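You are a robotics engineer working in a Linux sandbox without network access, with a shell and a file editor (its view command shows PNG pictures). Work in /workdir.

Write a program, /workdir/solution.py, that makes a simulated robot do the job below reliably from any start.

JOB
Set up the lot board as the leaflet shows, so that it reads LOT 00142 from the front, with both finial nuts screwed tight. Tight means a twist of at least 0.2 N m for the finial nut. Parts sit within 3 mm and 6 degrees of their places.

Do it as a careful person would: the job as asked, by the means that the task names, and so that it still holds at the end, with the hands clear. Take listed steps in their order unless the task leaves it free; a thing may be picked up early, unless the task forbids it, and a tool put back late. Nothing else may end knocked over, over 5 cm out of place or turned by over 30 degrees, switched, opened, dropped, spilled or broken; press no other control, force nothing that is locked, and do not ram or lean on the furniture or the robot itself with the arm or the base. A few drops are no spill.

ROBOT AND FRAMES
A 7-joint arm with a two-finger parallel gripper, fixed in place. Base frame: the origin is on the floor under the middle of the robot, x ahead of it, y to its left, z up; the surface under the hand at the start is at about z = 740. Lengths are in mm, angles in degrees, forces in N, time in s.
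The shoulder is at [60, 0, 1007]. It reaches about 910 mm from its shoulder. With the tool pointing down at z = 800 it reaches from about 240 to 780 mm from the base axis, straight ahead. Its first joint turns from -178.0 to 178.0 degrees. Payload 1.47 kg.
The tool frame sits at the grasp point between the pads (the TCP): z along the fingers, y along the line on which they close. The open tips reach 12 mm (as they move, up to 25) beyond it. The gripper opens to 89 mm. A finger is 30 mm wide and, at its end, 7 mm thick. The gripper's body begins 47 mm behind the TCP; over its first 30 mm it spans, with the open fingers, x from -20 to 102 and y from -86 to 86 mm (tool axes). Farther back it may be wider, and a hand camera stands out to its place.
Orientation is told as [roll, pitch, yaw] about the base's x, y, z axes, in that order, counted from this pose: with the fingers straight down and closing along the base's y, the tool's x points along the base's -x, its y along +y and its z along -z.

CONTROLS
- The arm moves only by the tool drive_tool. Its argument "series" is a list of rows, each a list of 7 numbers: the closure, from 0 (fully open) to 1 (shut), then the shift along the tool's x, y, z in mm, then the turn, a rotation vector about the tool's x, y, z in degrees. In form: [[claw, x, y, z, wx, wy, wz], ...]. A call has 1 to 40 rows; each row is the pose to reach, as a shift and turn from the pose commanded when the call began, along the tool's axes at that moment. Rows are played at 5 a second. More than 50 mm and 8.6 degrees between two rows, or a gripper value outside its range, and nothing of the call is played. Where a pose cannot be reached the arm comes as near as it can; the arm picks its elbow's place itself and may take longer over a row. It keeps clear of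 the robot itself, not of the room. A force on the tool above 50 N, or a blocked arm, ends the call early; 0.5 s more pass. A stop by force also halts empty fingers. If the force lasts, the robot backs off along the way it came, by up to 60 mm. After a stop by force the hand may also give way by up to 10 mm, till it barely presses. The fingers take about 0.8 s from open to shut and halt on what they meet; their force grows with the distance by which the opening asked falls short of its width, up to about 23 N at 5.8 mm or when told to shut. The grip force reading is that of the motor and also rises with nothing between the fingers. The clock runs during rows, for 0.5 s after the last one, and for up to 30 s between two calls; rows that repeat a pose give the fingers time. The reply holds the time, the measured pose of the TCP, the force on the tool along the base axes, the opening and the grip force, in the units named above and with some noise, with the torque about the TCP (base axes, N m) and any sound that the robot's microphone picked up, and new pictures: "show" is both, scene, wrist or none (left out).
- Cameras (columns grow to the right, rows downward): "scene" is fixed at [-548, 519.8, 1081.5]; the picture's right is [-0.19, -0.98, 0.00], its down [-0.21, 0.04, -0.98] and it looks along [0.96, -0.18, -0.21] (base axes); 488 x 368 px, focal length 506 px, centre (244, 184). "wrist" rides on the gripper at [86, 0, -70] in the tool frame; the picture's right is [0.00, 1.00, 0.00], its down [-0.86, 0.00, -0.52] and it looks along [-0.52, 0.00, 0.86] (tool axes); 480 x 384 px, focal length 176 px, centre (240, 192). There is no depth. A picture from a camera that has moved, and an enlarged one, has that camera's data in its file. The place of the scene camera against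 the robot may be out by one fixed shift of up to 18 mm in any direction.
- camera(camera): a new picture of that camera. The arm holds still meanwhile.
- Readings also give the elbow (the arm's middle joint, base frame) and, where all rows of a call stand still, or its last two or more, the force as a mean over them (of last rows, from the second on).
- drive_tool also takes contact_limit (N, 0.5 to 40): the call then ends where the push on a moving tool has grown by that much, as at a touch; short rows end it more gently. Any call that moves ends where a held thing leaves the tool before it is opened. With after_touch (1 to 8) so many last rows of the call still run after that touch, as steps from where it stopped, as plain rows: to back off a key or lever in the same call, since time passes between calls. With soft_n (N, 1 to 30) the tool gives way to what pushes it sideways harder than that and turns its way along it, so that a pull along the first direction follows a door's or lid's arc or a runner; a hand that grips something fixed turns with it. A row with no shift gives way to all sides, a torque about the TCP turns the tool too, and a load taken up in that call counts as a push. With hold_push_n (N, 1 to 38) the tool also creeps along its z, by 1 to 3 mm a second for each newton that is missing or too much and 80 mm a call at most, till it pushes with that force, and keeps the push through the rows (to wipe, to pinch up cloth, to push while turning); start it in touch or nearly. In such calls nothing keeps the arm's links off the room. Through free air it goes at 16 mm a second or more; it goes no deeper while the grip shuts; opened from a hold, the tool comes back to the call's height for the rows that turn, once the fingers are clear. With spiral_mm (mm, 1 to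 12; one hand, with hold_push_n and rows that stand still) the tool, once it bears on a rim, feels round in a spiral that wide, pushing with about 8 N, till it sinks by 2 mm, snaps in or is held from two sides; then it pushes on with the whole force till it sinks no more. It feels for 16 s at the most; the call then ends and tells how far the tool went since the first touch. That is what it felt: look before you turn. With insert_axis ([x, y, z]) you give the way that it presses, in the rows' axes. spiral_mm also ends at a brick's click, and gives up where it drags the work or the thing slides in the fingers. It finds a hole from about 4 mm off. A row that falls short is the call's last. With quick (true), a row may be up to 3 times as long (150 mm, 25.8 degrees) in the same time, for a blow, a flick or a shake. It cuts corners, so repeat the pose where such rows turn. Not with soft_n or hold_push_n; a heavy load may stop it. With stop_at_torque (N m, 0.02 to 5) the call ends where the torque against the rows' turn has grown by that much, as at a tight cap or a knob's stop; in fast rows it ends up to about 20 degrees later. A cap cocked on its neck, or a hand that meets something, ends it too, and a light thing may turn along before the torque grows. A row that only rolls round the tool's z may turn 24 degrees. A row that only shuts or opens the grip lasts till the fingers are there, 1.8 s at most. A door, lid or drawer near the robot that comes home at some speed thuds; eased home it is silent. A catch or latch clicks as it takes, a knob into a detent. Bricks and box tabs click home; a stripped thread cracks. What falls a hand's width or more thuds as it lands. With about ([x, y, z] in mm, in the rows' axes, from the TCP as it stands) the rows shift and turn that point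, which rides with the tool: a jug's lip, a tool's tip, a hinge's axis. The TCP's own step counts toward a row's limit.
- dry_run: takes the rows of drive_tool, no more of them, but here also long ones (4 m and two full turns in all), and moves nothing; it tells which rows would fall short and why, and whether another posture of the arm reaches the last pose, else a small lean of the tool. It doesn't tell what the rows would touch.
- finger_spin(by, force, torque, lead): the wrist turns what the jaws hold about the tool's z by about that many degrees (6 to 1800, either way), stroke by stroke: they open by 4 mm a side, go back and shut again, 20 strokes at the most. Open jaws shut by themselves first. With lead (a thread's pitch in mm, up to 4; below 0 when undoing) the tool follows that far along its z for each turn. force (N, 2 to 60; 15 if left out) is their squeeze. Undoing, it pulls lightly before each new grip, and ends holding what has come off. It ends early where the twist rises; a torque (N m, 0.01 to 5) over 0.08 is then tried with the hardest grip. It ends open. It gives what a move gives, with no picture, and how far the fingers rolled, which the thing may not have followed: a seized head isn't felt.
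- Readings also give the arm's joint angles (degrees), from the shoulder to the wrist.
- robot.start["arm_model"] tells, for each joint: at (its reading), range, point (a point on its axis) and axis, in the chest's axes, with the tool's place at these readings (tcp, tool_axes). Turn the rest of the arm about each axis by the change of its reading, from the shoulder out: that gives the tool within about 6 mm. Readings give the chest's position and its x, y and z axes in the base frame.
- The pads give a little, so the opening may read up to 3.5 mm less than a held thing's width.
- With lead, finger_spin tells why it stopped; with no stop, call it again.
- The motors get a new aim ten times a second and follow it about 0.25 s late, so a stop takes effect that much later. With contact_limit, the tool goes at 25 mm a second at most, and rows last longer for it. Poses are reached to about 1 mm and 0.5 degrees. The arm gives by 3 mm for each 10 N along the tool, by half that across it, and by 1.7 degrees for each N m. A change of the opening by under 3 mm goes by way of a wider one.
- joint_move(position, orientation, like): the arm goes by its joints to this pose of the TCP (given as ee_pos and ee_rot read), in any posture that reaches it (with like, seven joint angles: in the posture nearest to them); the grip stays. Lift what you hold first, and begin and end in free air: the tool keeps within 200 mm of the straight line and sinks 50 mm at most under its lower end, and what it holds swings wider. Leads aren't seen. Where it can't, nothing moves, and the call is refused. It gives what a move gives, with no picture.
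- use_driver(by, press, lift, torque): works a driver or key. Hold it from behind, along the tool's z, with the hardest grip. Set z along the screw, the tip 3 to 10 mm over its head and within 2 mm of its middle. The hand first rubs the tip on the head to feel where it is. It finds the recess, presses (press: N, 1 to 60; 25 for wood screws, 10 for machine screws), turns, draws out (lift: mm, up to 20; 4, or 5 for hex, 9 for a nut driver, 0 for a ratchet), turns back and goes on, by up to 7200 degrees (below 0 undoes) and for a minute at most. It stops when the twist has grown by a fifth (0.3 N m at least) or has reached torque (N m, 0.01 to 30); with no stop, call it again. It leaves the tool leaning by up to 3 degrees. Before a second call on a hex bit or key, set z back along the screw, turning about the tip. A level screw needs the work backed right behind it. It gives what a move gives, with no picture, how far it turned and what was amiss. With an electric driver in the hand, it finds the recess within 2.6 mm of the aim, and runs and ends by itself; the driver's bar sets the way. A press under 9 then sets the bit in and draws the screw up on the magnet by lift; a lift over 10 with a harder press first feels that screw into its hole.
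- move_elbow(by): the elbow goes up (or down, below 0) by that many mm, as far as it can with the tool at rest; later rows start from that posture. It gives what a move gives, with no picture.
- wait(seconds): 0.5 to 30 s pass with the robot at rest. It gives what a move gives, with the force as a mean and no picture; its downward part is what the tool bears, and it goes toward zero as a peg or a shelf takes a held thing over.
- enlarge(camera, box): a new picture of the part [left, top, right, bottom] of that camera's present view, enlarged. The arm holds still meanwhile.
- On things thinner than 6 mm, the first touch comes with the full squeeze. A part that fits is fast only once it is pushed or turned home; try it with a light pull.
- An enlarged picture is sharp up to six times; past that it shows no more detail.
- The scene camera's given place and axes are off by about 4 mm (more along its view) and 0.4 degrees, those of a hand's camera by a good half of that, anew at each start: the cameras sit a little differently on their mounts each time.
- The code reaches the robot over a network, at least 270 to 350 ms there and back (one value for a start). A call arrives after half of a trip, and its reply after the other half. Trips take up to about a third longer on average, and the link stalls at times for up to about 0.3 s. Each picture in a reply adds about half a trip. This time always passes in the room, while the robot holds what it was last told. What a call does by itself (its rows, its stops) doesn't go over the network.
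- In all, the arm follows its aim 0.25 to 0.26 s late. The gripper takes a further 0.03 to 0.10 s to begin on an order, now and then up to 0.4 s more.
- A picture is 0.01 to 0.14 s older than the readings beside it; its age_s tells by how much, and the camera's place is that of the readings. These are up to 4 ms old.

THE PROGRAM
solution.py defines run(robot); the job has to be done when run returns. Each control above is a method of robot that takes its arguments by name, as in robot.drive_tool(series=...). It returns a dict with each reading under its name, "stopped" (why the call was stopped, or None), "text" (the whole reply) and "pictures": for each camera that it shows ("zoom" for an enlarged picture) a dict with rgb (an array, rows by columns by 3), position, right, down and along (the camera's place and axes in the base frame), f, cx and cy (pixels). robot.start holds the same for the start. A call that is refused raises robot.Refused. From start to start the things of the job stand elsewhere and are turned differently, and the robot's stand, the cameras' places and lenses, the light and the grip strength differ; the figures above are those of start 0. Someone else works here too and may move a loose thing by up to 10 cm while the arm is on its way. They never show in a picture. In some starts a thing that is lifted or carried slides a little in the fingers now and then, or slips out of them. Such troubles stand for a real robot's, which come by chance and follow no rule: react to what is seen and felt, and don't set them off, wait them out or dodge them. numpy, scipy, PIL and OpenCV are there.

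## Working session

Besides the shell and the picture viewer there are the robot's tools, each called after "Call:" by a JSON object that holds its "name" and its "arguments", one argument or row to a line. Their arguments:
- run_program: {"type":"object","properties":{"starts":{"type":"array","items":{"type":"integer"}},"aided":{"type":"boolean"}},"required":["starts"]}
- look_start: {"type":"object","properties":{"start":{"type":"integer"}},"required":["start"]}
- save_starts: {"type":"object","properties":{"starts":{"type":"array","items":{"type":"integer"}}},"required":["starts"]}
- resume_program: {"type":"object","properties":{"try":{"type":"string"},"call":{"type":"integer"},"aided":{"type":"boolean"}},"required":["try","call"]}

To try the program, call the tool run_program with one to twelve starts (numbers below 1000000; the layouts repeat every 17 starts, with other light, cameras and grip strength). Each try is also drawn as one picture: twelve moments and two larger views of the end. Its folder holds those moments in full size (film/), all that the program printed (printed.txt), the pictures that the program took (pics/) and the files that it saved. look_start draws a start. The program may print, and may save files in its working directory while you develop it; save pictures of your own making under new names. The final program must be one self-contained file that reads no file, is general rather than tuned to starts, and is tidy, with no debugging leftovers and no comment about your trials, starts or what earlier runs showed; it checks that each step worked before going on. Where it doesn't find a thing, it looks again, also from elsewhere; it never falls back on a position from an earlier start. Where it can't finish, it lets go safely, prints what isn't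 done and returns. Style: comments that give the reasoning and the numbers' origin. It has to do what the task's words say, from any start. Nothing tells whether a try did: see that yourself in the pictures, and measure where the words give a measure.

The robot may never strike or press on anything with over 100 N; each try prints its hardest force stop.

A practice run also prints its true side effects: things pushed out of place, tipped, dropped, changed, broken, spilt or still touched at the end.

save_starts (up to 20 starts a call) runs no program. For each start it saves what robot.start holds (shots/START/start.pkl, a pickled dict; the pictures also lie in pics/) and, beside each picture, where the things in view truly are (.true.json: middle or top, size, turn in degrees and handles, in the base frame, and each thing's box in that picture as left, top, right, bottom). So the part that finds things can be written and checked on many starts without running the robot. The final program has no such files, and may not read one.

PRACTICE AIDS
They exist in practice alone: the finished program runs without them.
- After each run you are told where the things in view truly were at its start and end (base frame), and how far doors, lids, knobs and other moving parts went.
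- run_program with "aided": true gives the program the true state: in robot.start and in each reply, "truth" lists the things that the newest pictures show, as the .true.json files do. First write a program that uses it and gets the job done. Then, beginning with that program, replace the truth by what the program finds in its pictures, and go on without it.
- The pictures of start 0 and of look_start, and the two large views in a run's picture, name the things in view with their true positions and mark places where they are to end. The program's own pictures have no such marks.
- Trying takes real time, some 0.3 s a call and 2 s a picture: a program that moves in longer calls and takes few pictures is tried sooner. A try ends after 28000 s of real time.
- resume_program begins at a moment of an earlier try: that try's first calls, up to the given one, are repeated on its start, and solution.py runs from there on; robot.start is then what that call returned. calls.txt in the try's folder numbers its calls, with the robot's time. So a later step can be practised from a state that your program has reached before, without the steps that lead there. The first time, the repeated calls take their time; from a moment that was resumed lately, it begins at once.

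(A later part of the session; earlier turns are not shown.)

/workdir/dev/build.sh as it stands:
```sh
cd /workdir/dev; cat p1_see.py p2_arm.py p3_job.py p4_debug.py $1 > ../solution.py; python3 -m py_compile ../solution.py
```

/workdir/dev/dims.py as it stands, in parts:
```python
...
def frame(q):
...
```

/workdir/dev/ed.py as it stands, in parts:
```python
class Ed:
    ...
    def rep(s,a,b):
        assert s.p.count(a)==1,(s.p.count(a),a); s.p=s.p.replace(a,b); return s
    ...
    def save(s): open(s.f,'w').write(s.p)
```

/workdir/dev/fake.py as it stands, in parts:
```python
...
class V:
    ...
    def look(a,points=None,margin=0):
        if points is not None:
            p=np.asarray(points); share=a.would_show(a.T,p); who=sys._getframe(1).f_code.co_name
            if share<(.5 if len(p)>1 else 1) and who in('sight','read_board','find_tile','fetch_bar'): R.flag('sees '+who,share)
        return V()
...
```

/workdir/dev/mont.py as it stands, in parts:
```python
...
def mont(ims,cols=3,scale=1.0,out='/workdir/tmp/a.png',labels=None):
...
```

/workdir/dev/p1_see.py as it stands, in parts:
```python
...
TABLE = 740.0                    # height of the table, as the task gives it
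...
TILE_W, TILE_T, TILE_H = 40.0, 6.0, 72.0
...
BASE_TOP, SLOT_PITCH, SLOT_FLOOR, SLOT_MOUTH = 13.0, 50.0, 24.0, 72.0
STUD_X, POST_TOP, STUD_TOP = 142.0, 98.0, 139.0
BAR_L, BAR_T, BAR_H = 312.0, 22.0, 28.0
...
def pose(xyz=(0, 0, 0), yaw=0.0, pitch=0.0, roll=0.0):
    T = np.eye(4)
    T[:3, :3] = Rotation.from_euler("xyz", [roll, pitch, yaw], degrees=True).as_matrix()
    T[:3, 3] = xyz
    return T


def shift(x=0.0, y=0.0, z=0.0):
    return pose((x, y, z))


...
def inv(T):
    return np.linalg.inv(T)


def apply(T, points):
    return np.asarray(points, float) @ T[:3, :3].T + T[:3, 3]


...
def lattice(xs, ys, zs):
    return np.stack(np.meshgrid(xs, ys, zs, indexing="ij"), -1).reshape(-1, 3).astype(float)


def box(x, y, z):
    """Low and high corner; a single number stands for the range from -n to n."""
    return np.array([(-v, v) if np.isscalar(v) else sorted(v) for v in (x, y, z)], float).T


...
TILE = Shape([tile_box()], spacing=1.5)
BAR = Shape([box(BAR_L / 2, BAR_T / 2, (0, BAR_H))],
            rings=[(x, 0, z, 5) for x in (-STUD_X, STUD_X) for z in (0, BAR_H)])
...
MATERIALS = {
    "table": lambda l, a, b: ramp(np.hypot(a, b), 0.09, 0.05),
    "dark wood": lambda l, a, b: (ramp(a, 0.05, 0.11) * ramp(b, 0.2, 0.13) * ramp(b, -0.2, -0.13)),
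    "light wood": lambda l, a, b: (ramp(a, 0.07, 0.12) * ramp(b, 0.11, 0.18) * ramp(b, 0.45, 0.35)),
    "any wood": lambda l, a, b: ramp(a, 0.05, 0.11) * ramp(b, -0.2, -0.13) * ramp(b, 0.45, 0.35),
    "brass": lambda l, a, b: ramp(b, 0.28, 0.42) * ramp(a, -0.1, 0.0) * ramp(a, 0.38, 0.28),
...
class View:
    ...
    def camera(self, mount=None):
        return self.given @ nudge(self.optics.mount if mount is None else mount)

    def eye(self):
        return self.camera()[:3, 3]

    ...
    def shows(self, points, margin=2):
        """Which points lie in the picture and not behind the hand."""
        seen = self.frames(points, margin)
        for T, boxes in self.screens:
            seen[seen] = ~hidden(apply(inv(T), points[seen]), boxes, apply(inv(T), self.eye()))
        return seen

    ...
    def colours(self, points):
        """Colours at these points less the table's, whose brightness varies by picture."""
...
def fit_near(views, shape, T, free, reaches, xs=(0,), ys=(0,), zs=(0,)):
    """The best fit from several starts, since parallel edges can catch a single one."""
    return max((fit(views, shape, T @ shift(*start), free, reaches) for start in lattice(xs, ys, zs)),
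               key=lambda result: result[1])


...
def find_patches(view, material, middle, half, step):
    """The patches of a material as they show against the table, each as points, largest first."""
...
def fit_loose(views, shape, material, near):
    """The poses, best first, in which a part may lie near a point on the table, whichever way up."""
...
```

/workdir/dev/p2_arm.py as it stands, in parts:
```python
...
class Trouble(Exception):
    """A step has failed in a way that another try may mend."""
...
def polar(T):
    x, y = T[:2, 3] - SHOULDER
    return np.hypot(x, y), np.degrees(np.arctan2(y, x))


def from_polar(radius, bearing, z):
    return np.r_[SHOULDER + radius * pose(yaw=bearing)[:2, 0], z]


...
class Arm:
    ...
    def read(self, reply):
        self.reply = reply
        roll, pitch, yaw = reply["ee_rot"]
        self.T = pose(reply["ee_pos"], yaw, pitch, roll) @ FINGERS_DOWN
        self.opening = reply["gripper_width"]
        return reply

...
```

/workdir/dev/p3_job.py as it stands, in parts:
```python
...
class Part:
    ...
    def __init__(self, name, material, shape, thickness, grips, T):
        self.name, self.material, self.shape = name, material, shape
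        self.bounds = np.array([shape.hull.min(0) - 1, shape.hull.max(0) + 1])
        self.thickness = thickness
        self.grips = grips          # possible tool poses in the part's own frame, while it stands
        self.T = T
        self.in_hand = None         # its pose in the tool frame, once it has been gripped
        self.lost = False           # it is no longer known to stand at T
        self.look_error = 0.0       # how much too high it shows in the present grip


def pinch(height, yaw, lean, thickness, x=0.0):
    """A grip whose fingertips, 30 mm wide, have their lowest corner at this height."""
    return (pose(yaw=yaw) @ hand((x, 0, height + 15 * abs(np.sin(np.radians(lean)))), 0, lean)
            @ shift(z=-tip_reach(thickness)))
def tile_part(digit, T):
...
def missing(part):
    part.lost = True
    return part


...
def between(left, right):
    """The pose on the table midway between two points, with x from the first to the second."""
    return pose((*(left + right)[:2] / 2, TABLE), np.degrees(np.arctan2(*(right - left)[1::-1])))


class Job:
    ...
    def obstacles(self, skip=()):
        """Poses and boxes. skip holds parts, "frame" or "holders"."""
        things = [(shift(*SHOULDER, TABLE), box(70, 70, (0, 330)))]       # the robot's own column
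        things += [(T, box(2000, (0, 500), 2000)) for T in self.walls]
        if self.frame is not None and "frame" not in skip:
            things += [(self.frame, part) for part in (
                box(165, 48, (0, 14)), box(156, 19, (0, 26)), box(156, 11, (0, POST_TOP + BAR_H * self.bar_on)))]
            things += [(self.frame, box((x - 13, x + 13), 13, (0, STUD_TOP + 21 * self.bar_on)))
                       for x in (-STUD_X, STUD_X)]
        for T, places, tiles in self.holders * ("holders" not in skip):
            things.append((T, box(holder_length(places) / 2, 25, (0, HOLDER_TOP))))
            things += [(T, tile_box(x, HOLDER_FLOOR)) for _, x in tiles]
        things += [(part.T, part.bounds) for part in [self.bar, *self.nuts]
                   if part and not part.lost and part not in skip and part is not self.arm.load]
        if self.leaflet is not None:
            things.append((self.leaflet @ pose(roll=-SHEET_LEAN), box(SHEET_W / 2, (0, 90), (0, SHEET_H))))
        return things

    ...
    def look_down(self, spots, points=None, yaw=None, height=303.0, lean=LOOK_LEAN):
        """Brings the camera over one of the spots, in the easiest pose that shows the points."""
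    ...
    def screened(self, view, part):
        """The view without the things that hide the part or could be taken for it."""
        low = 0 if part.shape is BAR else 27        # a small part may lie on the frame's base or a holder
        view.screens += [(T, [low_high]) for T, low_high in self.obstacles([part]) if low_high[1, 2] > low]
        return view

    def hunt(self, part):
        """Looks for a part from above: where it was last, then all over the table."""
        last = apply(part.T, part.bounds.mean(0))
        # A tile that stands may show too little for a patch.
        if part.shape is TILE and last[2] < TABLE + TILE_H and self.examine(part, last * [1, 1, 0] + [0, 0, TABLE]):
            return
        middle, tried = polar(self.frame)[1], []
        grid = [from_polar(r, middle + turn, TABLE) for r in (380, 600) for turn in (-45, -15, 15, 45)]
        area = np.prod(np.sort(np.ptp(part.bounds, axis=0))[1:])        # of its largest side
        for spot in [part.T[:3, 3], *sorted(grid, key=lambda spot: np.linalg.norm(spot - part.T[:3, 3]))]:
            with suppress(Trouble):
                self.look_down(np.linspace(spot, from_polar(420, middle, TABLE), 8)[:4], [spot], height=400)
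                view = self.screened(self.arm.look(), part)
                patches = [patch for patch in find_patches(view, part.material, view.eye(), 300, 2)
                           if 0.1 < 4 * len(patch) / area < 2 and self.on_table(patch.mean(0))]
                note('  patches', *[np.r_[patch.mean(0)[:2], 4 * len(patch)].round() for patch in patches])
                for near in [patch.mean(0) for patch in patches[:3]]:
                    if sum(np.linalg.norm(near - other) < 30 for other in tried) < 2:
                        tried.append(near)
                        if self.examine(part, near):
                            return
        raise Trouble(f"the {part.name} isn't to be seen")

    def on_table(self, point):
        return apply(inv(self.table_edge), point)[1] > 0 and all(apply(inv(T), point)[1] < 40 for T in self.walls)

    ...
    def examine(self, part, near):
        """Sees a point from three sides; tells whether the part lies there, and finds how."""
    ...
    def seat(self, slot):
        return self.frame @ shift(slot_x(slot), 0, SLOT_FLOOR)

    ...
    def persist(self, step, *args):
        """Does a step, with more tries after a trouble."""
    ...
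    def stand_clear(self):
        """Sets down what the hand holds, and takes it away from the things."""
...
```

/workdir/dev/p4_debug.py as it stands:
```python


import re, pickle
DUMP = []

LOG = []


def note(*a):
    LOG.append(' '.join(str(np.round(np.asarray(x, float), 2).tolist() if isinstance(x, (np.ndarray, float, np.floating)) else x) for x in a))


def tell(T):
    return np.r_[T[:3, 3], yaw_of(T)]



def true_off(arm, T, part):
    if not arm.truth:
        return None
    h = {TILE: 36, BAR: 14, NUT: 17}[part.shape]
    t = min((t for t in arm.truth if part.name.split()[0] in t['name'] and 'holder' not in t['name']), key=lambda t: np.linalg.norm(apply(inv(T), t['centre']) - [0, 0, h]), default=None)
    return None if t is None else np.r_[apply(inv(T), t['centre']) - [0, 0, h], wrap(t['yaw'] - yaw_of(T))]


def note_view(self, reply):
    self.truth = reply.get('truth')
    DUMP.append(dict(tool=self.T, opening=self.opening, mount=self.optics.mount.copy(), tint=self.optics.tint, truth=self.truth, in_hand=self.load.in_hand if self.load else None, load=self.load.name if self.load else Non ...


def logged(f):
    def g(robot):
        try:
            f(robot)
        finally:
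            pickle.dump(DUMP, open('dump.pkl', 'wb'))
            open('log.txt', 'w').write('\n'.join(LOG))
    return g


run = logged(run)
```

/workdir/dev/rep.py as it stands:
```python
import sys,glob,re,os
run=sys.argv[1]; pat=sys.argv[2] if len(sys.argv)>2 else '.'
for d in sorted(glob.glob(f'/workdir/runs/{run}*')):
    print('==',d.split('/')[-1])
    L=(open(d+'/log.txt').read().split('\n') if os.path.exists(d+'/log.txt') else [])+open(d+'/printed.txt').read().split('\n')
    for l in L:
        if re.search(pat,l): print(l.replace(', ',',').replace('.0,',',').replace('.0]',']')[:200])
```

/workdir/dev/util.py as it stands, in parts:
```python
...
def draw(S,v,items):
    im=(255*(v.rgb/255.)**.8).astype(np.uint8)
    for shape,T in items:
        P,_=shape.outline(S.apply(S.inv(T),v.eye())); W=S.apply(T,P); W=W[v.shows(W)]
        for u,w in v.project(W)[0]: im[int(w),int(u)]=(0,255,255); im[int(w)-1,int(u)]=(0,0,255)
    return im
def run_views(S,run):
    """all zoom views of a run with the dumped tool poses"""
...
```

```bash
cd /workdir/dev; cp p3_job.py p3_b055.py; cat ed.py; python3 - <<'EOF'
from ed import Ed
e=Ed('p3_job.py')
e.between('    def hunt(self, part):','    def on_table(self, point):','''    def leads(self, part):
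        """Points near which a part may lie: where it was last, patches of its colour, beside the frame."""
        if part.shape is TILE:      # one that stands may show too little for a patch
            yield part.ground()
        middle = polar(self.frame)[1]
        grid = [from_polar(r, middle + turn, TABLE) for r in (380, 600) for turn in (-45, -15, 15, 45)]
        area = np.prod(np.sort(np.ptp(part.bounds, axis=0))[1:])        # of its largest side
        for spot in [part.T[:3, 3], *sorted(grid, key=lambda spot: np.linalg.norm(spot - part.T[:3, 3]))]:
            with suppress(Trouble):
                self.look_down(np.linspace(spot, from_polar(420, middle, TABLE), 8)[:4], [spot], height=400)
                view = self.screened(self.arm.look(), part)
                patches = [patch for patch in find_patches(view, part.material, view.eye(), 300, 2)
                           if 0.1 < 4 * len(patch) / area < 2 and self.on_table(patch.mean(0))]
                note('  patches', *[np.r_[patch.mean(0)[:2], 4 * len(patch)].round() for patch in patches])
                yield from (patch.mean(0) for patch in patches[:3])
        yield from apply(self.frame, lattice([-100, 0, 100], [0], [0]))

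    def hunt(self, part):
        """Follows the leads till it has found how the part lies."""
        tried = []
        for near in self.leads(part):
            if sum(np.linalg.norm(near - other) < 30 for other in tried) < 2:
                tried.append(near)
                with suppress(Trouble):
                    # Far from the point aimed at, the pictures' edges may have cut a small part off.
                    if self.examine(part, near) and (part.shape is BAR or np.linalg.norm(part.ground() - near) < 60
                                                     or self.examine(part, part.ground())):
                        return
        raise Trouble(f"the {part.name} isn't to be seen")

''')
e.rep('''        self.look_error = 0.0       # how much too high it shows in the present grip
''','''        self.look_error = 0.0       # how much too high it shows in the present grip

    def ground(self):
        """The point on the table under its middle."""
        return np.r_[apply(self.T, self.bounds.mean(0))[:2], TABLE]
''')
e.save()
EOF
sed -n '/def leads/,/def examine/p' p3_job.py; cd ..; cat > dev/e8.py <<'EOF'


def trial(robot):
    robot.start = {**robot.wait(seconds=0.5), "pictures": robot.camera(camera="wrist")["pictures"]}
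    job = Job(robot)
    job.persist(job.survey)
    job.persist(job.calibrate)
    job.tile = missing(tile_part("0", pose((299.4, 422.8, 920), -50.7)))
    job.tile.in_hand = np.eye(4)
    try:
        job.persist(job.set_tile, 0)
        print('done')
    except GiveUp as why:
        print('gave up', why)
    job.stand_clear()


run = logged(trial)
EOF
sh dev/build.sh e8.py
```

```text
class Ed:
    def __init__(s,f): s.f='/workdir/dev/'+f; s.p=open(s.f).read()
    def rep(s,a,b):
        assert s.p.count(a)==1,(s.p.count(a),a); s.p=s.p.replace(a,b); return s
    def between(s,a,b,new):
        assert s.p.count(a)==1,(s.p.count(a),a)
        i=s.p.index(a); j=s.p.index(b,i+1); s.p=s.p[:i]+new+s.p[j:]; return s
    def save(s): open(s.f,'w').write(s.p)
    def leads(self, part):
        """Points near which a part may lie: where it was last, patches of its colour, beside the frame."""
        if part.shape is TILE:      # one that stands may show too little for a patch
            yield part.ground()
        middle = polar(self.frame)[1]
        grid = [from_polar(r, middle + turn, TABLE) for r in (380, 600) for turn in (-45, -15, 15, 45)]
        area = np.prod(np.sort(np.ptp(part.bounds, axis=0))[1:])        # of its largest side
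        for spot in [part.T[:3, 3], *sorted(grid, key=lambda spot: np.linalg.norm(spot - part.T[:3, 3]))]:
            with suppress(Trouble):
                self.look_down(np.linspace(spot, from_polar(420, middle, TABLE), 8)[:4], [spot], height=400)
                view = self.screened(self.arm.look(), part)
                patches = [patch for patch in find_patches(view, part.material, view.eye(), 300, 2)
                           if 0.1 < 4 * len(patch) / area < 2 and self.on_table(patch.mean(0))]
                note('  patches', *[np.r_[patch.mean(0)[:2], 4 * len(patch)].round() for patch in patches])
                yield from (patch.mean(0) for patch in patches[:3])
        yield from apply(self.frame, lattice([-100, 0, 100], [0], [0]))

    def hunt(self, part):
        """Follows the leads till it has found how the part lies."""
        tried = []
        for near in self.leads(part):
            if sum(np.linalg.norm(near - other) < 30 for other in tried) < 2:
                tried.append(near)
                with suppress(Trouble):
                    # Far from the point aimed at, the pictures' edges may have cut a small part off.
                    if self.examine(part, near) and (part.shape is BAR or np.linalg.norm(part.ground() - near) < 60
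                                                     or self.examine(part, part.ground())):
                        return
        raise Trouble(f"the {part.name} isn't to be seen")

    def on_table(self, point):
        return apply(inv(self.table_edge), point)[1] > 0 and all(apply(inv(T), point)[1] < 40 for T in self.walls)

    def could_lie(self, part, T):
        """Whether a part would rest on something there. The leaflet's margins can pass for a white tile."""
        hull = apply(T, part.shape.hull)
        if self.leaflet is not None and part.material == "0":
            x, y, _ = apply(inv(self.leaflet @ pose(roll=-SHEET_LEAN)), hull.mean(0))
            if abs(x) < SHEET_W / 2 + 20 and y > -20:       # its ends are known to some 15 mm
                return False
        return min(hull[:, 2].min() - TABLE, self.clearance(hull, [part])) < 8

    def examine(self, part, near):
```

Call:
{"name": "resume_program", "arguments": {
  "try": "054_start85",
  "call": 41
}}

```text
start 85: the program ran to its end; ended at 923 s after 340 calls; force stops 0; side effects: none; picture: runs/055_start85/film.png
truly, at the start (base frame, mm): lot board frame middle [366.0, 342.0, 809.0], turned -50.0 degrees; number zero tile middle [120.0, 545.0, 782.0], turned -60.0 degrees; number zero tile middle [678.0, 37.0, 782.0], turned -39.0 degrees; number one tile middle [547.0, 143.0, 782.0], turned -39.0 degrees; number four tile middle [92.0, 593.0, 782.0], turned -60.0 degrees; number two tile middle [591.0, 108.0, 782.0], turned -39.0 degrees; header bar middle [310.0, 187.0, 754.0], turned 137.0 degrees; finial nut middle [170.0, 348.0, 757.0], turned 166.0 degrees; finial nut middle [516.0, 51.0, 757.0], turned 148.0 degrees; number nine tile middle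 [634.0, 73.0, 782.0], turned -39.0 degrees; tile holder middle [613.0, 90.0, 752.0], turned -39.0 degrees
truly, at the end (base frame, mm): lot board frame middle [366.0, 342.0, 809.0], turned -50.0 degrees; number zero tile middle [120.0, 545.0, 782.0], turned -60.0 degrees; number zero tile middle [338.0, 405.0, 790.0], turned -50.0 degrees; number one tile middle [548.0, 144.0, 782.0], turned -39.0 degrees; number four tile middle [92.0, 593.0, 782.0], turned -60.0 degrees; number two tile middle [591.0, 108.0, 782.0], turned -39.0 degrees; header bar middle [310.0, 187.0, 754.0], turned 137.0 degrees; finial nut middle [170.0, 348.0, 757.0], turned 166.0 degrees; finial nut middle [516.0, 51.0, 757.0], turned 148.0 degrees
Trying again: the tile 0 isn't to be seen.
Trying again: the tile 0 isn't to be seen.
Trying again: the tile 0 isn't to be seen.
Trying again: the tile 0 wasn't between the fingers.
Trying again: the tile 0 isn't to be seen.
gave up the tile 0 has fallen where it can't be gripped
```

```bash
cd /workdir; python3 dev/rep.py 055_start85 '.' | grep -v '^  patches$' | cut -c1-220 | head -120
```

```text
== 055_start85
survey 4 frame [364.03,340.92,740,-50.33] bar [308.72,186.83,740,137.11] nuts [512.89,50.84,740,-0] [170.89,347.84,740,-0] leaflet [545.89,296.84,740,-42]
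walls (np.float64(-135.0),534)
holders ([610,91,740,141],4,[('9',-30),('2',23),('1',83)]) ([120,543,740,120],3,[('7',-55),('0',0),('4',59)])
calibrate 0 [365.68,342.06,740,-50.21] 0.81 [1.13,0.63,-2.36,0.23,0.08,-0.23] 0.82 6
  measure tile 0 [298.62,423.4,764,-50.21] 0.85 0.0 [-5.41,0.53,-0] true None
  loose [405.36,429,777.83] [0.03,-0,1] 0.51 0.76
  loose [405.7,429.79,784.3] [0.03,-0.01,1] 0.49 0.74
  loose [409.3,421.77,786.04] [-0.02,-0.01,1] 0.43 0.95
  loose [411.1,419.49,798.67] [-0.05,-0.01,1] 0.27 0.99
  loose [378.28,440.4,777.96] [-0,0.5,0.86] 0.12 0.14
  loose [375.95,439.51,776.79] [0.08,0.43,0.9] 0.11 0.13
  loose [390.09,439.12,767.45] [0.39,-0.48,0.78] 0.08 0.33
  loose [407.64,427.7,783.24] [-0.99,-0.02,-0.14] 0.08 0.82
  loose [394.47,436.06,762.16] [-0.07,0.42,0.9] 0.04 0.22
  loose [388.84,432.38,779.08] [-0.1,0.49,-0.87] 0.03 0.29
  loose [404.07,439.56,759.64] [-1,0.01,0.02] 0.0 0.61
  patches [506,560,772]
  patches [510,552,1980]
  loose [510.99,544.23,747.4] [-0.28,0.96,0] 0.62 0.97
  loose [498.46,549.05,763.4] [-0.97,-0.23,-0.03] 0.32 0.91
  loose [486.61,545.12,764.12] [1,-0.09,-0] 0.23 0.99
  loose [471.71,529.17,764.85] [-1,-0.08,-0] 0.23 0.99
  loose [453.01,510.43,770.33] [-1,-0.05,-0.01] 0.18 0.99
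  loose [514.67,556.5,784.55] [-0.05,-0.03,1] 0.16 0.93
  loose [488.07,546.28,759.6] [0.77,0.08,0.64] 0.15 1.0
  loose [512.61,555.69,773.47] [-0.01,-0.03,1] 0.13 0.98
  loose [489.36,547.34,755.3] [-0.74,-0.14,0.66] 0.13 0.84
  loose [518.81,542.04,760.71] [-1,-0.08,0.04] 0.12 0.98
  loose [512.44,547.83,749.46] [-1,-0.06,0.04] 0.12 0.96
  loose [510.17,555.88,794.83] [0.04,0.02,1] 0.1 0.9
  loose [489.54,548.42,762.31] [0.95,0.07,0.3] 0.08 0.96
  loose [490.38,549.2,762.27] [-0.94,-0.07,0.34] 0.05 0.94
  loose [459.95,520.59,799.89] [-0.02,-0.08,1] 0.0 1.0
  loose [339.88,400.81,793.88] [0,-0.25,0.97] 1.0 0.3
  loose [401.68,436.13,813.09] [0.01,-0.01,1] 0.37 0.51
  loose [396.1,440.94,762.14] [-1,0.03,-0.02] 0.18 0.37
  loose [395.09,437.44,774.04] [-0.2,-0.42,0.89] 0.14 0.01
  loose [391.13,437.31,777.55] [0.14,0.43,0.89] 0.12 0.01
  loose [388.89,436.5,767.45] [0.13,0.44,0.89] 0.1 0.11
  loose [393.98,439.8,758.01] [0.06,-0.42,0.91] 0.05 0.16
  loose [383.79,451.68,751.6] [0.02,0.43,0.9] 0.03 0.2
  loose [421.62,423.64,836.77] [-0.09,0.01,1] 0.42 0.96
  loose [440.65,399.11,816.84] [-0.94,0.24,-0.24] 0.33 0.93
  loose [435.91,407.13,783.9] [-0.84,0.13,-0.52] 0.27 0.99
  loose [471.95,360.36,764.88] [-0.09,0.03,1] 0.21 0.98
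  loose [436.07,410.34,821.28] [0.03,-0,1] 0.02 1.0
  loose [445.18,337.87,761.81] [-0.17,-0.01,0.99] 0.17 0.0
  loose [502.91,320.03,774.16] [0.05,-0.03,1] 0.13 0.2
  loose [484.76,326.59,812.36] [-0.04,-0.08,1] 0.11 0.07
  loose [507.68,319.39,769.58] [0.04,-0.05,1] 0.1 0.19
  loose [516.55,318.26,761.37] [-1,-0.06,-0.03] 0.02 0.35
TROUBLE the tile 0 isn't to be seen [336.1,284.2,949.6,-105.06] 325.9
  measure tile 0 [304.97,415.36,764,-50.21] 0.83 0.0 [4.83,0.26,-0] true None
  loose [395.04,427.25,778.63] [-0.06,0.48,0.88] 0.16 0.05
  loose [387.94,433.23,774.71] [-0.19,0.39,0.9] 0.13 0.07
  loose [390.43,438.09,770.21] [0.2,0.35,0.91] 0.11 0.01
  loose [396.79,435.31,766.86] [-1,0,-0.02] 0.11 0.28
  loose [385.91,438.3,767.75] [-0.01,0.43,-0.9] 0.09 0.07
  loose [394.64,443.39,760.98] [-0.08,-0.52,0.85] 0.06 0.11
  patches [504,560,716]
  loose [381.52,458.55,784.78] [-0.99,-0.01,0.12] 0.27 0.54
  loose [364.29,455.79,778] [-0.08,0.05,1] 0.15 0.14
  loose [384.48,454.57,773.12] [-1,0.05,-0.05] 0.14 0.55
  loose [367.5,473.31,789.43] [0.1,-0.08,0.99] 0.14 0.16
  loose [371.02,470.97,780.34] [0.06,-0.03,1] 0.11 0.19
  loose [389.91,452.4,761.06] [-1,0.05,-0.04] 0.03 0.63
  loose [394.38,446.88,763.3] [-1,-0.03,0.02] 0.01 0.69
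  loose [415.26,432.96,773.24] [-1,0.02,-0.04] 0.39 0.96
  loose [422.16,419.07,758.77] [-1,-0.05,0.01] 0.33 0.83
  loose [423.86,419.78,762.25] [-0.99,0.09,-0.07] 0.31 0.46
  loose [422.86,428.07,773.76] [-0.03,0.03,1] 0.27 0.99
  loose [421.85,423.51,782.79] [-0.01,-0,1] 0.26 0.71
  loose [423.87,428.93,790.77] [0.03,-0.01,1] 0.25 0.93
  loose [419.94,426.53,782] [-1,0,-0.01] 0.15 0.56
  loose [489.09,358.47,789.42] [-0.02,-0.02,1] 0.62 0.96
  loose [491.84,354.18,781.17] [0.02,0.01,1] 0.56 0.98
  loose [488.83,359.27,789.62] [0.01,-0.03,1] 0.55 0.97
  loose [485.55,356.02,798.5] [-0.99,0.17,-0.01] 0.54 0.99
  loose [492.69,353.4,781.97] [0.07,0.01,1] 0.46 0.98
  loose [498.75,342.28,759.53] [-1,-0.05,-0.08] 0.34 0.77
TROUBLE the tile 0 isn't to be seen [299,310.8,949.7,-149.9] 437.2
  measure tile 0 [304.89,415.62,764,-50.21] 0.84 0.0 [4.58,0.36,-0] true None
  loose [337.73,398.71,794.91] [-0,-0.16,0.99] 0.63 0.28
  loose [336.3,396.26,802.33] [-0.3,-0.43,0.85] 0.48 0.09
  loose [362.87,434.64,774.37] [-0.01,0,1] 0.21 0.17
  loose [357.51,438.51,788.94] [-0.01,0,1] 0.17 0.17
  loose [353.01,442.13,780.05] [-0.08,-0,1] 0.17 0.19
  loose [378.93,444.47,759.26] [-1,-0.07,-0.04] 0.11 0.28
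  loose [364.03,442.56,785.96] [-1,0.01,0.06] 0.11 0.13
  loose [368.28,443.42,773.05] [-1,0.03,-0.03] 0.11 0.11
  loose [372.43,441.14,770.53] [-1,0.05,0.07] 0.07 0.12
  patches [506,559,792]
  patches [126,266,464]
  loose [73.02,323.6,770.03] [-0.99,-0.07,0.11] 0.33 0.22
  loose [72.33,323.32,767.19] [-0.99,-0.05,0.11] 0.3 0.25
  loose [56.64,311.45,740.43] [-0.37,0.92,0.11] 0.19 0.65
  loose [63.24,301.25,732.29] [-0.31,0.73,0.6] 0.15 0.63
  loose [96.32,280.29,764.23] [0.28,0.72,0.64] 0.11 0.63
  loose [96.69,280.04,764.51] [-0.28,0.71,-0.65] 0.11 0.63
  loose [96.68,280.04,764.48] [0.28,0.71,0.65] 0.11 0.63
  loose [92.15,292.35,787.54] [-0.35,0.93,0.01] 0.1 0.6
  loose [91.9,291.91,783.93] [-0.54,0.84,0.12] 0.07 0.66
  loose [31.66,305.11,785.98] [0.01,-0.02,1] 0.07 0.18
  loose [78.84,328.3,771.72] [-0.99,0.02,0.13] 0.06 0.62
  loose [83.65,331.68,790.78] [-0.95,0.28,0.1] 0.04 0.53
  loose [88.46,342.09,799.43] [-0.19,0.13,0.97] 0.03 0.45
  loose [81.71,335.91,778.7] [0.12,0.13,0.99] 0.03 0.48
  loose [85.27,338.71,781.75] [0,0.09,1] 0.02 0.37
  patches [510,552,2008]
stand up [118.4,-16.2,-65.1,113.5,-32.2,65.4,64.2] 451.32
  loose [338.4,399.05,804.68] [-0.01,-0.39,0.92] 0.68 0.15
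  loose [338.67,399.34,803.02] [0.01,-0.1,0.99] 0.52 0.57
  loose [336.71,411.16,763.4] [-1,-0.05,-0.06] 0.48 0.09
  loose [329.33,412.12,762.25] [-1,-0.02,0.02] 0.41 0.07
  loose [332.94,405.03,768.86] [-1,0.01,-0.01] 0.37 0.08
  loose [340.54,404.68,787.27] [-1,0.01,-0] 0.34 0.05
  loose [352.78,389.37,769.72] [0.02,0.01,1] 0.19 0.11
  loose [352.63,403.57,786.74] [0.02,-0,1] 0.18 0.06
  loose [337.26,415.43,771.66] [0.02,0,1] 0.14 0.08
```

View /workdir/runs/055_start85/film.png

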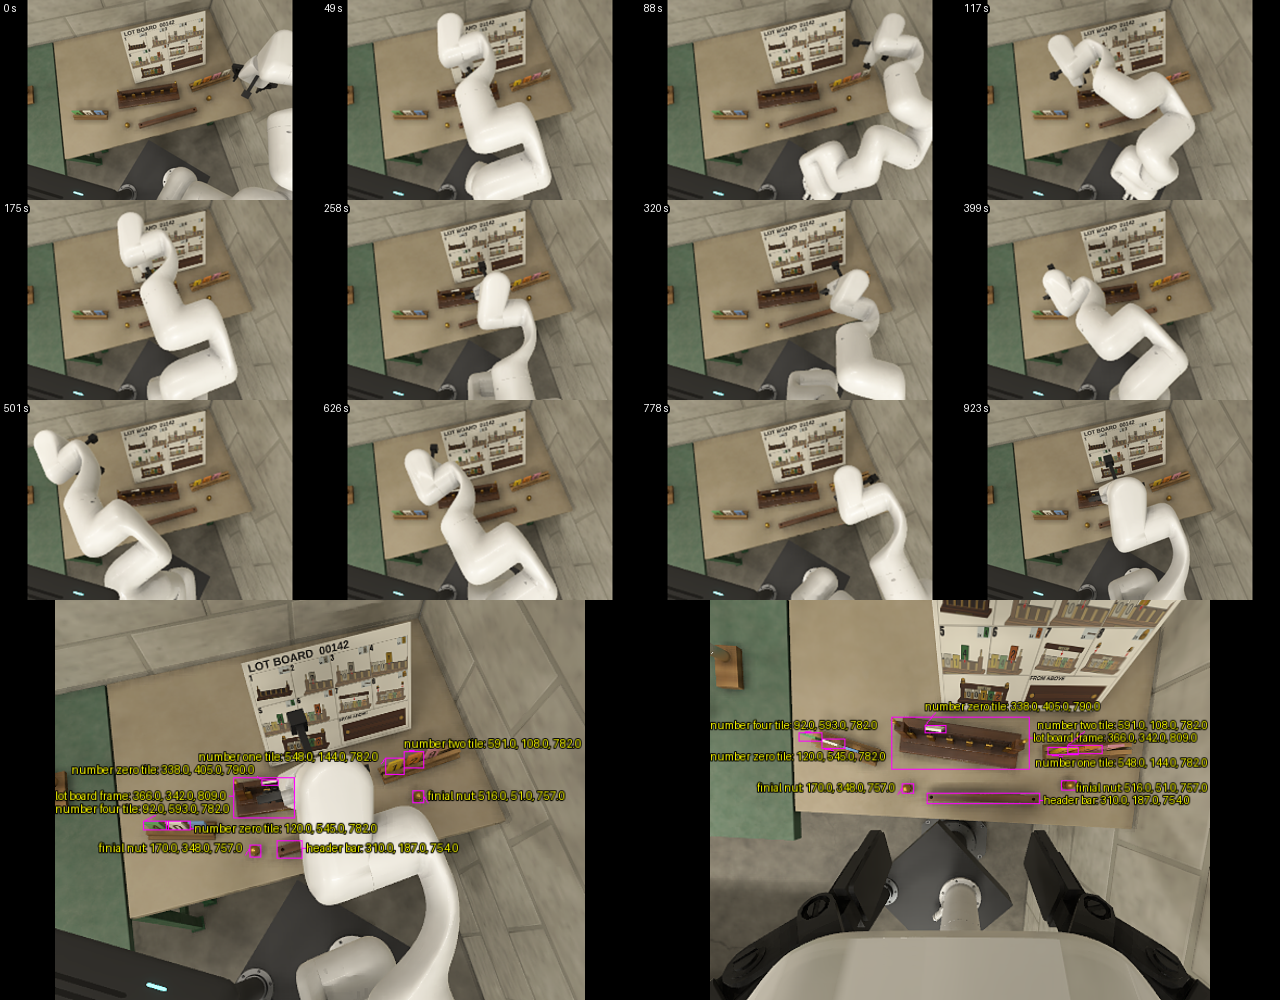

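```bash
cd /workdir; python3 dev/rep.py 055_start85 '.' | grep -v '^  patches$' | cut -c1-220 | awk '!/loose/ || $0 ~ /\] (0\.[6-9]|1\.0)[0-9]* [0-9.]+$/' | tail -40; ls runs/055_start85/pics | wc -l; cat dev/mont.py
```

```text
TROUBLE the tile 0 wasn't between the fingers [348,407.2,838.7,-138.9] 708.5
  measure tile 0 [334.2,380.66,764,-50.21] 0.84 0.0 [0.2,0.52,-0] true None
  patches [508,563,604]
  patches [-66,462,508]
SHORT time_s: 770.1
ee_pos: [-117.4,469.8,950.9]
ee_rot: [0.3,18,-107.9]
wrist_force: [0.3,-0.4,0.7]
ft_torque: [-0.04,0,-0.02]
gripper_width: 89.0
finger_force: 0.0
joint angles: [135.6,-1.3,-20.8,125.5,-18.6,44,54.9]
elbow: [42.5,45.3,1299.8]
out of reach,approached as far as the arm can: row 6 (row 6: the arm would meet the robot's body; short by 11.0 mm and 1.0 degrees)
joints allow a turn about the tool's z of: [40,-230]
chest position: [0,0.1,1007]
chest axes: [[1,0.0001,0],[-0.0001,1,0],[0,0,1]] [-153.22,487.83,950,-105] 432.07
stand up [97.5,-31.7,-61.4,136.6,-48.9,54.8,64.6] 340.66
  loose [492.56,355.47,788.05] [-0.02,-0.03,1] 0.65 0.96
  loose [490.23,357.23,788.72] [-0.12,-0.02,0.99] 0.65 0.95
TROUBLE the tile 0 isn't to be seen [298.7,312.4,949.5,-149.97] 831.8
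  measure tile 0 [336.83,376.95,764,-50.21] 0.84 0.0 [4.73,0.16,-0] true None
  loose [338.3,404.59,791.38] [-0.01,-0.37,0.93] 0.96 0.22
  patches [507,562,612]
  examine tile 0 [333.23,400.19,810.39] [-0.02,-0.43,0.9] true None
  face [0.35,-0.13,0.15]
  spot [364.11,540.89,740] 75.53
  spot [175.11,414.89,740] 52.14
  spot [460.11,132.89,740] 52.77
  spot [319.11,558.89,740] 59.95
  spot [484.11,99.89,740] 47.36
  spot [235.11,342.89,740] 52.73
  spot [202.11,555.89,740] 51.0
  spot [400.11,561.89,740] 59.96
Trying again: the tile 0 isn't to be seen.
Trying again: the tile 0 isn't to be seen.
Trying again: the tile 0 isn't to be seen.
Trying again: the tile 0 wasn't between the fingers.
Trying again: the tile 0 isn't to be seen.
gave up the tile 0 has fallen where it can't be gripped
324
import sys,pickle,numpy as np
from PIL import Image,ImageDraw
def mont(ims,cols=3,scale=1.0,out='/workdir/tmp/a.png',labels=None):
    w=max(i.shape[1] for i in ims);h=max(i.shape[0] for i in ims)
    w,h=int(w*scale),int(h*scale)
    W=Image.new('RGB',(w*cols,h*((len(ims)+cols-1)//cols)))
    for j,i in enumerate(ims):
        im=Image.fromarray(np.ascontiguousarray(i)); 
        if scale!=1: im=im.resize((int(im.width*scale),int(im.height*scale)),Image.LANCZOS)
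        if labels: ImageDraw.Draw(im).text((3,3),str(labels[j]),fill=(255,0,255))
        W.paste(im,((j%cols)*w,(j//cols)*h))
    W.save(out)
if __name__=='__main__':
    P=pickle.load(open(sys.argv[1],'rb'))
    idx=eval(sys.argv[2]) if len(sys.argv)>2 else range(len(P))
    mont([P[i]['rgb'] for i in idx],int(sys.argv[3]) if len(sys.argv)>3 else 3,float(sys.argv[4]) if len(sys.argv)>4 else 1,labels=[f"{i} {P[i].get('tag')}" for i in idx])
```

```bash
cd /workdir/dev; cat t37.py; cat > t38.py <<'EOF'
import sys; sys.path.insert(0,'/workdir')
import solution as S, numpy as np
from util import *
V=run_views(S,'055_start85')
print(len(V))
for i,v in enumerate(V[:50]): print(i,v.tag,v.eye().round(),round(v.f))
EOF
python3 t38.py
```

```text
# builds a set of examine triples from the runs' dumps
import sys,glob,re,types,pickle,json
import numpy as np
from util import *
S=types.ModuleType('S'); S.note=lambda *a:None; exec(open('p1_see.py').read(),S.__dict__)
def cases(run):
    V=run_views(S,run)
    log=open(f'/workdir/runs/{run}/log.txt').read()
    F=eval(re.findall(r'calibrate 0 (\[[^\]]*\])',log)[-1]); F=S.pose(F[:3],F[3])
    L=eval(re.findall(r'leaflet (\[[^\]]*\])',log)[-1]); L=S.pose(L[:3],L[3])
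    m=re.findall(r'(?:FORCED|TROUBLE the) tile (\d)',log)
    if not m: return
    digit=m[0]; out=[]; i=14; seen=[]
    while i<len(V)-2:
        tri=V[i:i+3]
        if all(520<v.f<800 and abs(v.eye()[2]-1042)<7 and v.e['load'] is None for v in tri):
            # point that the three pictures are centred on
            ps=[]
            for v in tri:
                C=v.camera(); d=C[:3,:3]@np.r_[(v.size/2-v.centre)/v.f,1]; ps.append(C[:3,3]+d*(740-C[2,3])/d[2])
            ps=np.array(ps)
            if np.ptp(ps,axis=0).max()<45:
                near=ps.mean(0)
                for v in tri:
                    v.screens+=[(F,[S.box(156,11,(0,98))]),(F,[S.box((-155,-129),13,(0,139))]),(F,[S.box((129,155),13,(0,139))]),(L@S.pose(roll=-27),[S.box(210,(0,90),(0,297))])]
                if all(np.linalg.norm(near-s)>12 for s in seen):
                    seen.append(near); yield dict(run=run,i=i,views=tri,near=near,digit=digit,F=F,L=L)
                i+=3; continue
        i+=1
RUNS=[r.split('/')[-1] for p in ('032','047','053','049','050','051') for r in sorted(glob.glob(f'/workdir/runs/{p}_start*'))]+['048_start151','044_start136']
if __name__=='__main__':
    import time
    res=[]
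    for run in RUNS:
        for c in cases(run):
            t=time.time(); T=next(S.fit_loose(c['views'],S.TILE,c['digit'],c['near']),None)
            sup=None if T is None else S.fit(c['views'],S.TILE,T,S.LOOSE,(1,))[1]
            print(run,c['i'],c['digit'],c['near'].round(),None if T is None else (S.apply(T,(0,0,36)).round(),T[2,:3].round(2),round(sup,2)),round(time.time()-t,1),flush=True)
161
0 062_zoom [ 231.  301. 1275.] 301
1 065_zoom [ 102.  344. 1274.] 301
2 067_zoom [ 291.  257. 1273.] 301
3 069_zoom [ 398.   80. 1275.] 301
4 072_zoom [ 321.  396. 1035.] 270
5 073_zoom [ 321.  396. 1035.] 703
6 075_zoom [ 410.  287. 1134.] 344
7 076_zoom [ 410.  287. 1134.] 1055
8 080_zoom [ 408.  286. 1134.] 316
9 081_zoom [ 408.  286. 1134.] 1007
10 083_zoom [ 318.  395. 1059.] 264
11 084_zoom [ 318.  395. 1059.] 1038
12 087_zoom [ 301.  420. 1048.] 1055
13 089_zoom [ 193.  449. 1048.] 616
14 091_zoom [ 290.  313. 1047.] 703
15 093_zoom [ 402.  387. 1047.] 718
16 096_zoom [ 298.  421. 1144.] 301
17 098_zoom [ 406.  604. 1047.] 614
18 100_zoom [ 406.  509. 1047.] 614
19 102_zoom [ 232.  339. 1145.] 301
20 105_zoom [ 331.  534. 1143.] 301
21 107_zoom [ 410.  597. 1048.] 620
22 109_zoom [ 412.  503. 1048.] 614
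23 111_zoom [ 574.  463. 1048.] 659
24 114_zoom [ 361.  253. 1143.] 301
25 116_zoom [  83.  371. 1145.] 301
26 118_zoom [ 467.  321. 1143.] 301
27 120_zoom [ 118.  518. 1144.] 301
28 123_zoom [ 426.   62. 1144.] 301
29 125_zoom [ 568.  113. 1144.] 301
30 128_zoom [ 196.  446. 1046.] 668
31 130_zoom [ 294.  308. 1048.] 614
32 132_zoom [ 412.  431. 1046.] 675
33 135_zoom [ 465.  292. 1048.] 655
34 137_zoom [ 399.  449. 1047.] 726
35 139_zoom [ 258.  355. 1047.] 675
36 142_zoom [ 480.  165. 1047.] 649
37 144_zoom [ 520.  329. 1047.] 721
38 146_zoom [ 353.  342. 1047.] 697
39 148_zoom [ 303.  419. 1049.] 1055
40 151_zoom [ 195.  450. 1048.] 696
41 153_zoom [ 292.  313. 1047.] 611
42 155_zoom [ 411.  434. 1048.] 675
43 157_zoom [ 318.  375. 1144.] 301
44 160_zoom [ 279.  328. 1144.] 301
45 162_zoom [ 336.  441. 1145.] 301
46 164_zoom [ 404.  602. 1046.] 643
47 166_zoom [ 407.  510. 1046.] 616
48 168_zoom [ 361.  253. 1145.] 301
49 170_zoom [  84.  372. 1144.] 301
```

```bash
cd /workdir/dev; cat > t38.py <<'EOF'
import sys; sys.path.insert(0,'/workdir')
import solution as S, numpy as np
from util import *
V=run_views(S,'055_start85')
idx=[12,13,14,15,30,31,32,40,41,42]
mont([V[i].rgb for i in idx],4,0.8,labels=idx)
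EOF
python3 t38.py
```

```text
(no output)
```

View /workdir/tmp/a.png

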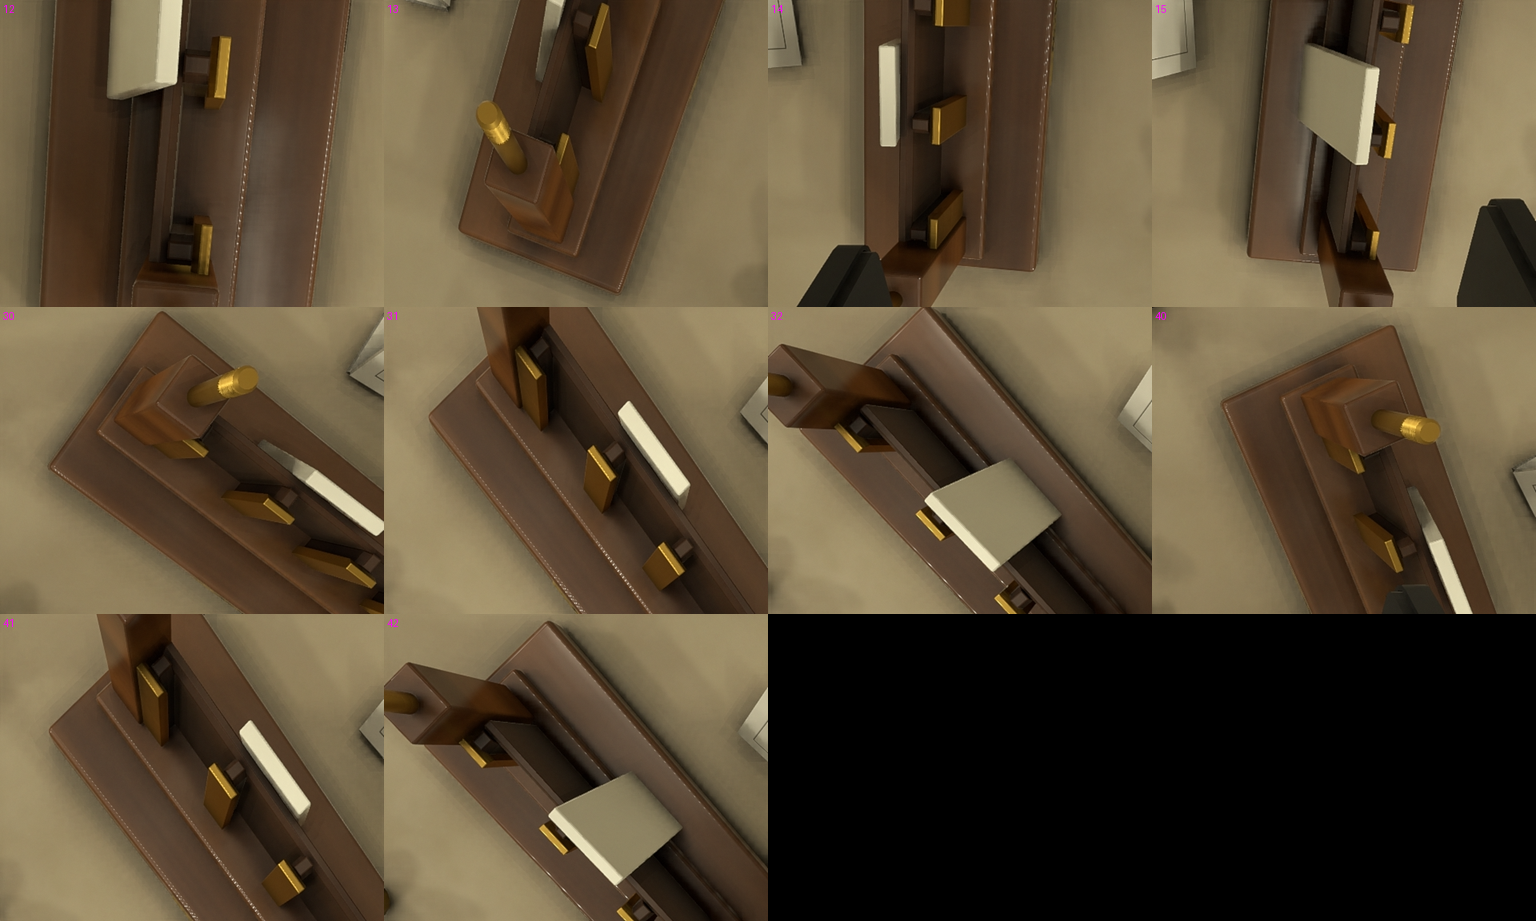

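```bash
cd /workdir/dev; cat > t38.py <<'EOF'
import sys,types
import numpy as np
from util import *
S=types.ModuleType('S'); S.note=lambda *a:None; exec(open('p1_see.py').read(),S.__dict__)
V=run_views(S,'055_start85')
F=S.pose((365.68,342.06,740),-50.21); L=S.pose((545.89,296.84,740),-42)
for v in V: v.screens+=[(F,[S.box(156,11,(0,98))]),(F,[S.box((-155,-129),13,(0,139))]),(F,[S.box((129,155),13,(0,139))]),(L@S.pose(roll=-27),[S.box(210,(0,90),(0,297))])]
np.set_printoptions(precision=2,suppress=True)
for i in (30,13,40):
    tri=V[i:i+3]
    T0=S.pose((339,400,791),-50.2,0,14)@S.shift(z=-36)
    T,s=S.fit_near(tri,S.TILE,T0,S.LOOSE,(5,3,2,1),ys=(-3,0,3),zs=(-3,0,3))
    print(i,S.apply(T,(0,0,36)),T[2,:3],s, 'in frame',S.apply(S.inv(F)@T,[(0,0,0),(0,0,72)]))
    top=S.apply(T,S.lattice(np.arange(-17,18,2),[-1,1],[72]))
    face=S.apply(T,S.lattice(np.arange(-15,16,2),[3],[40,50,60]))
    for v in tri:
        for nm,P in (('top',top),('face',face)):
            m=v.shows(P)
            if m.any():
                c=v.colours(P[m]); print('  ',nm,m.mean(),np.median(c,0),S.MATERIALS['0'](*c.T).mean().round(2),S.MATERIALS['paper'](*c.T).mean().round(2))
print(V[0].optics.tint)
mont([draw(S,v,[(S.TILE,T)]) for v in tri],3,1)
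EOF
python3 t38.py
```

```text
30 [339.87 400.81 793.86] [-0.    0.25  0.97] 1.0 in frame [[-61.9   26.76  19.  ]
 [-61.42   8.77  88.72]]
   face 1.0 [ 0.   -0.03 -0.03] 0.16 0.16
13 [340.65 401.3  783.44] [-0.05  0.18  0.98] 0.5954162342376338 in frame [[-63.21  25.19   8.07]
 [-59.87  12.17  78.81]]
   top 1.0 [-0.02 -0.04 -0.02] 0.05 0.05
   face 1.0 [-0.03 -0.03 -0.02] 0.06 0.06
40 [339.81 400.58 794.09] [0.   0.25 0.97] 1.0 in frame [[-61.7   26.58  19.23]
 [-61.34   8.56  88.94]]
   face 1.0 [-0.   -0.04 -0.03] 0.15 0.15
[4.86 0.11 0.3 ]
```

```bash
cd /workdir/dev; cat > t38.py <<'EOF'
import sys,types,time
import numpy as np
from util import *
S=types.ModuleType('S'); S.note=lambda *a:LOG.append(a); LOG=[]; exec(open('p1_see.py').read(),S.__dict__)
V=run_views(S,'055_start85')
F=S.pose((365.68,342.06,740),-50.21); L=S.pose((545.89,296.84,740),-42)
for v in V: v.screens+=[(F,[S.box(156,11,(0,72))]),(F,[S.box((-155,-129),13,(0,139))]),(F,[S.box((129,155),13,(0,139))]),(L@S.pose(roll=-27),[S.box(210,(0,90),(0,297))])]
np.set_printoptions(precision=2,suppress=True)
def centre(tri):
    ps=[]
    for v in tri:
        C=v.camera(); d=C[:3,:3]@np.r_[(v.size/2-v.centre)/v.f,1]; ps.append(C[:3,3]+d*(740-C[2,3])/d[2])
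    return np.mean(ps,0)
for i in (13,30,33,40):
    tri=V[i:i+3]; near=centre(tri); LOG.clear(); t=time.time()
    R=list(S.fit_loose(tri,S.TILE,'0',near))
    print(i,near,round(time.time()-t,1))
    for l in LOG[:4]: print('   ',*[np.round(x,2) for x in l[1:]])
EOF
python3 t38.py
```

```text
13 [300.25 421.31 740.  ] 8.6
    [405.37 429.04 778.04] [ 0.03 -0.    1.  ] 0.48 0.76
    [409.59 421.91 785.17] [-0.02 -0.    1.  ] 0.47 0.97
    [331.98 393.19 788.87] [ 0.18 -0.53  0.83] 0.35 0.28
    [412.05 416.1  799.59] [-0.16 -0.01  0.99] 0.3 0.98
30 [303.26 421.75 740.  ] 8.9
    [339.52 400.7  791.45] [-0.   -0.27  0.96] 0.88 0.96
    [339.12 400.19 798.69] [-0.01 -0.32  0.95] 0.74 0.65
    [339.55 400.72 783.78] [ 0.   -0.19  0.98] 0.67 0.72
    [354.02 392.16 767.97] [-1.   -0.05  0.06] 0.38 0.49
33 [367.54 344.19 740.  ] 7.3
    [438.04 403.95 781.09] [-1.    0.08  0.  ] 0.36 1.0
    [425.05 414.1  781.85] [-1.   -0.01  0.04] 0.3 0.32
    [467.16 364.34 768.95] [-0.09  0.02  1.  ] 0.24 0.94
    [439.02 403.89 769.5 ] [-1.    0.03 -0.04] 0.22 0.95
40 [300.62 425.61 740.  ] 8.3
    [338.34 399.35 791.75] [-0.   -0.21  0.98] 0.8 0.96
    [338.94 399.93 784.29] [-0.   -0.17  0.99] 0.7 0.7
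    [340.17 398.85 798.99] [-0.09 -0.3   0.95] 0.57 0.62
    [346.61 398.35 765.84] [-1.   -0.01 -0.06] 0.37 0.37
```

```bash
cd /workdir/dev; python3 - <<'EOF'
from ed import Ed
e=Ed('p3_job.py')
e.rep('''            things += [(self.frame, part) for part in (
                box(165, 48, (0, 14)), box(156, 19, (0, 26)), box(156, 11, (0, POST_TOP + BAR_H * self.bar_on)))]
''','''            top = POST_TOP + BAR_H if self.bar_on else SLOT_MOUTH
            things += [(self.frame, part) for part in (box(165, 48, (0, 14)), box(156, 19, (0, 26)), box(156, 11, (0, top)))]
            things += [(self.seat(slot), box(23, 6, (0, TILE_H + 2))) for slot in self.filled]
''')
e.save()
EOF
cd ..; sh dev/build.sh e8.py
```

```text
(no output)
```

Call:
{"name": "resume_program", "arguments": {
  "try": "054_start85",
  "call": 41
}}

```text
start 85: the program ran to its end; ended at 310 s after 79 calls; force stops 0; side effects: none; picture: runs/056_start85/film.png
truly, at the start (base frame, mm): lot board frame middle [366.0, 342.0, 809.0], turned -50.0 degrees; number zero tile middle [120.0, 545.0, 782.0], turned -60.0 degrees; number zero tile middle [678.0, 37.0, 782.0], turned -39.0 degrees; number one tile middle [547.0, 143.0, 782.0], turned -39.0 degrees; number four tile middle [92.0, 593.0, 782.0], turned -60.0 degrees; number two tile middle [591.0, 108.0, 782.0], turned -39.0 degrees; header bar middle [310.0, 187.0, 754.0], turned 137.0 degrees; finial nut middle [170.0, 348.0, 757.0], turned 166.0 degrees; finial nut middle [516.0, 51.0, 757.0], turned 148.0 degrees; number nine tile middle [634.0, 73.0, 782.0], turned -39.0 degrees; tile holder middle [613.0, 90.0, 752.0], turned -39.0 degrees
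truly, at the end (base frame, mm): lot board frame middle [366.0, 342.0, 809.0], turned -50.0 degrees; number zero tile middle [120.0, 545.0, 782.0], turned -60.0 degrees; number zero tile middle [302.0, 418.0, 800.0], turned -50.0 degrees; number one tile middle [548.0, 144.0, 782.0], turned -39.0 degrees; number four tile middle [92.0, 593.0, 782.0], turned -60.0 degrees; number two tile middle [591.0, 108.0, 782.0], turned -39.0 degrees; header bar middle [310.0, 187.0, 754.0], turned 137.0 degrees; finial nut middle [170.0, 348.0, 757.0], turned 166.0 degrees; finial nut middle [516.0, 51.0, 757.0], turned 148.0 degrees
done
```

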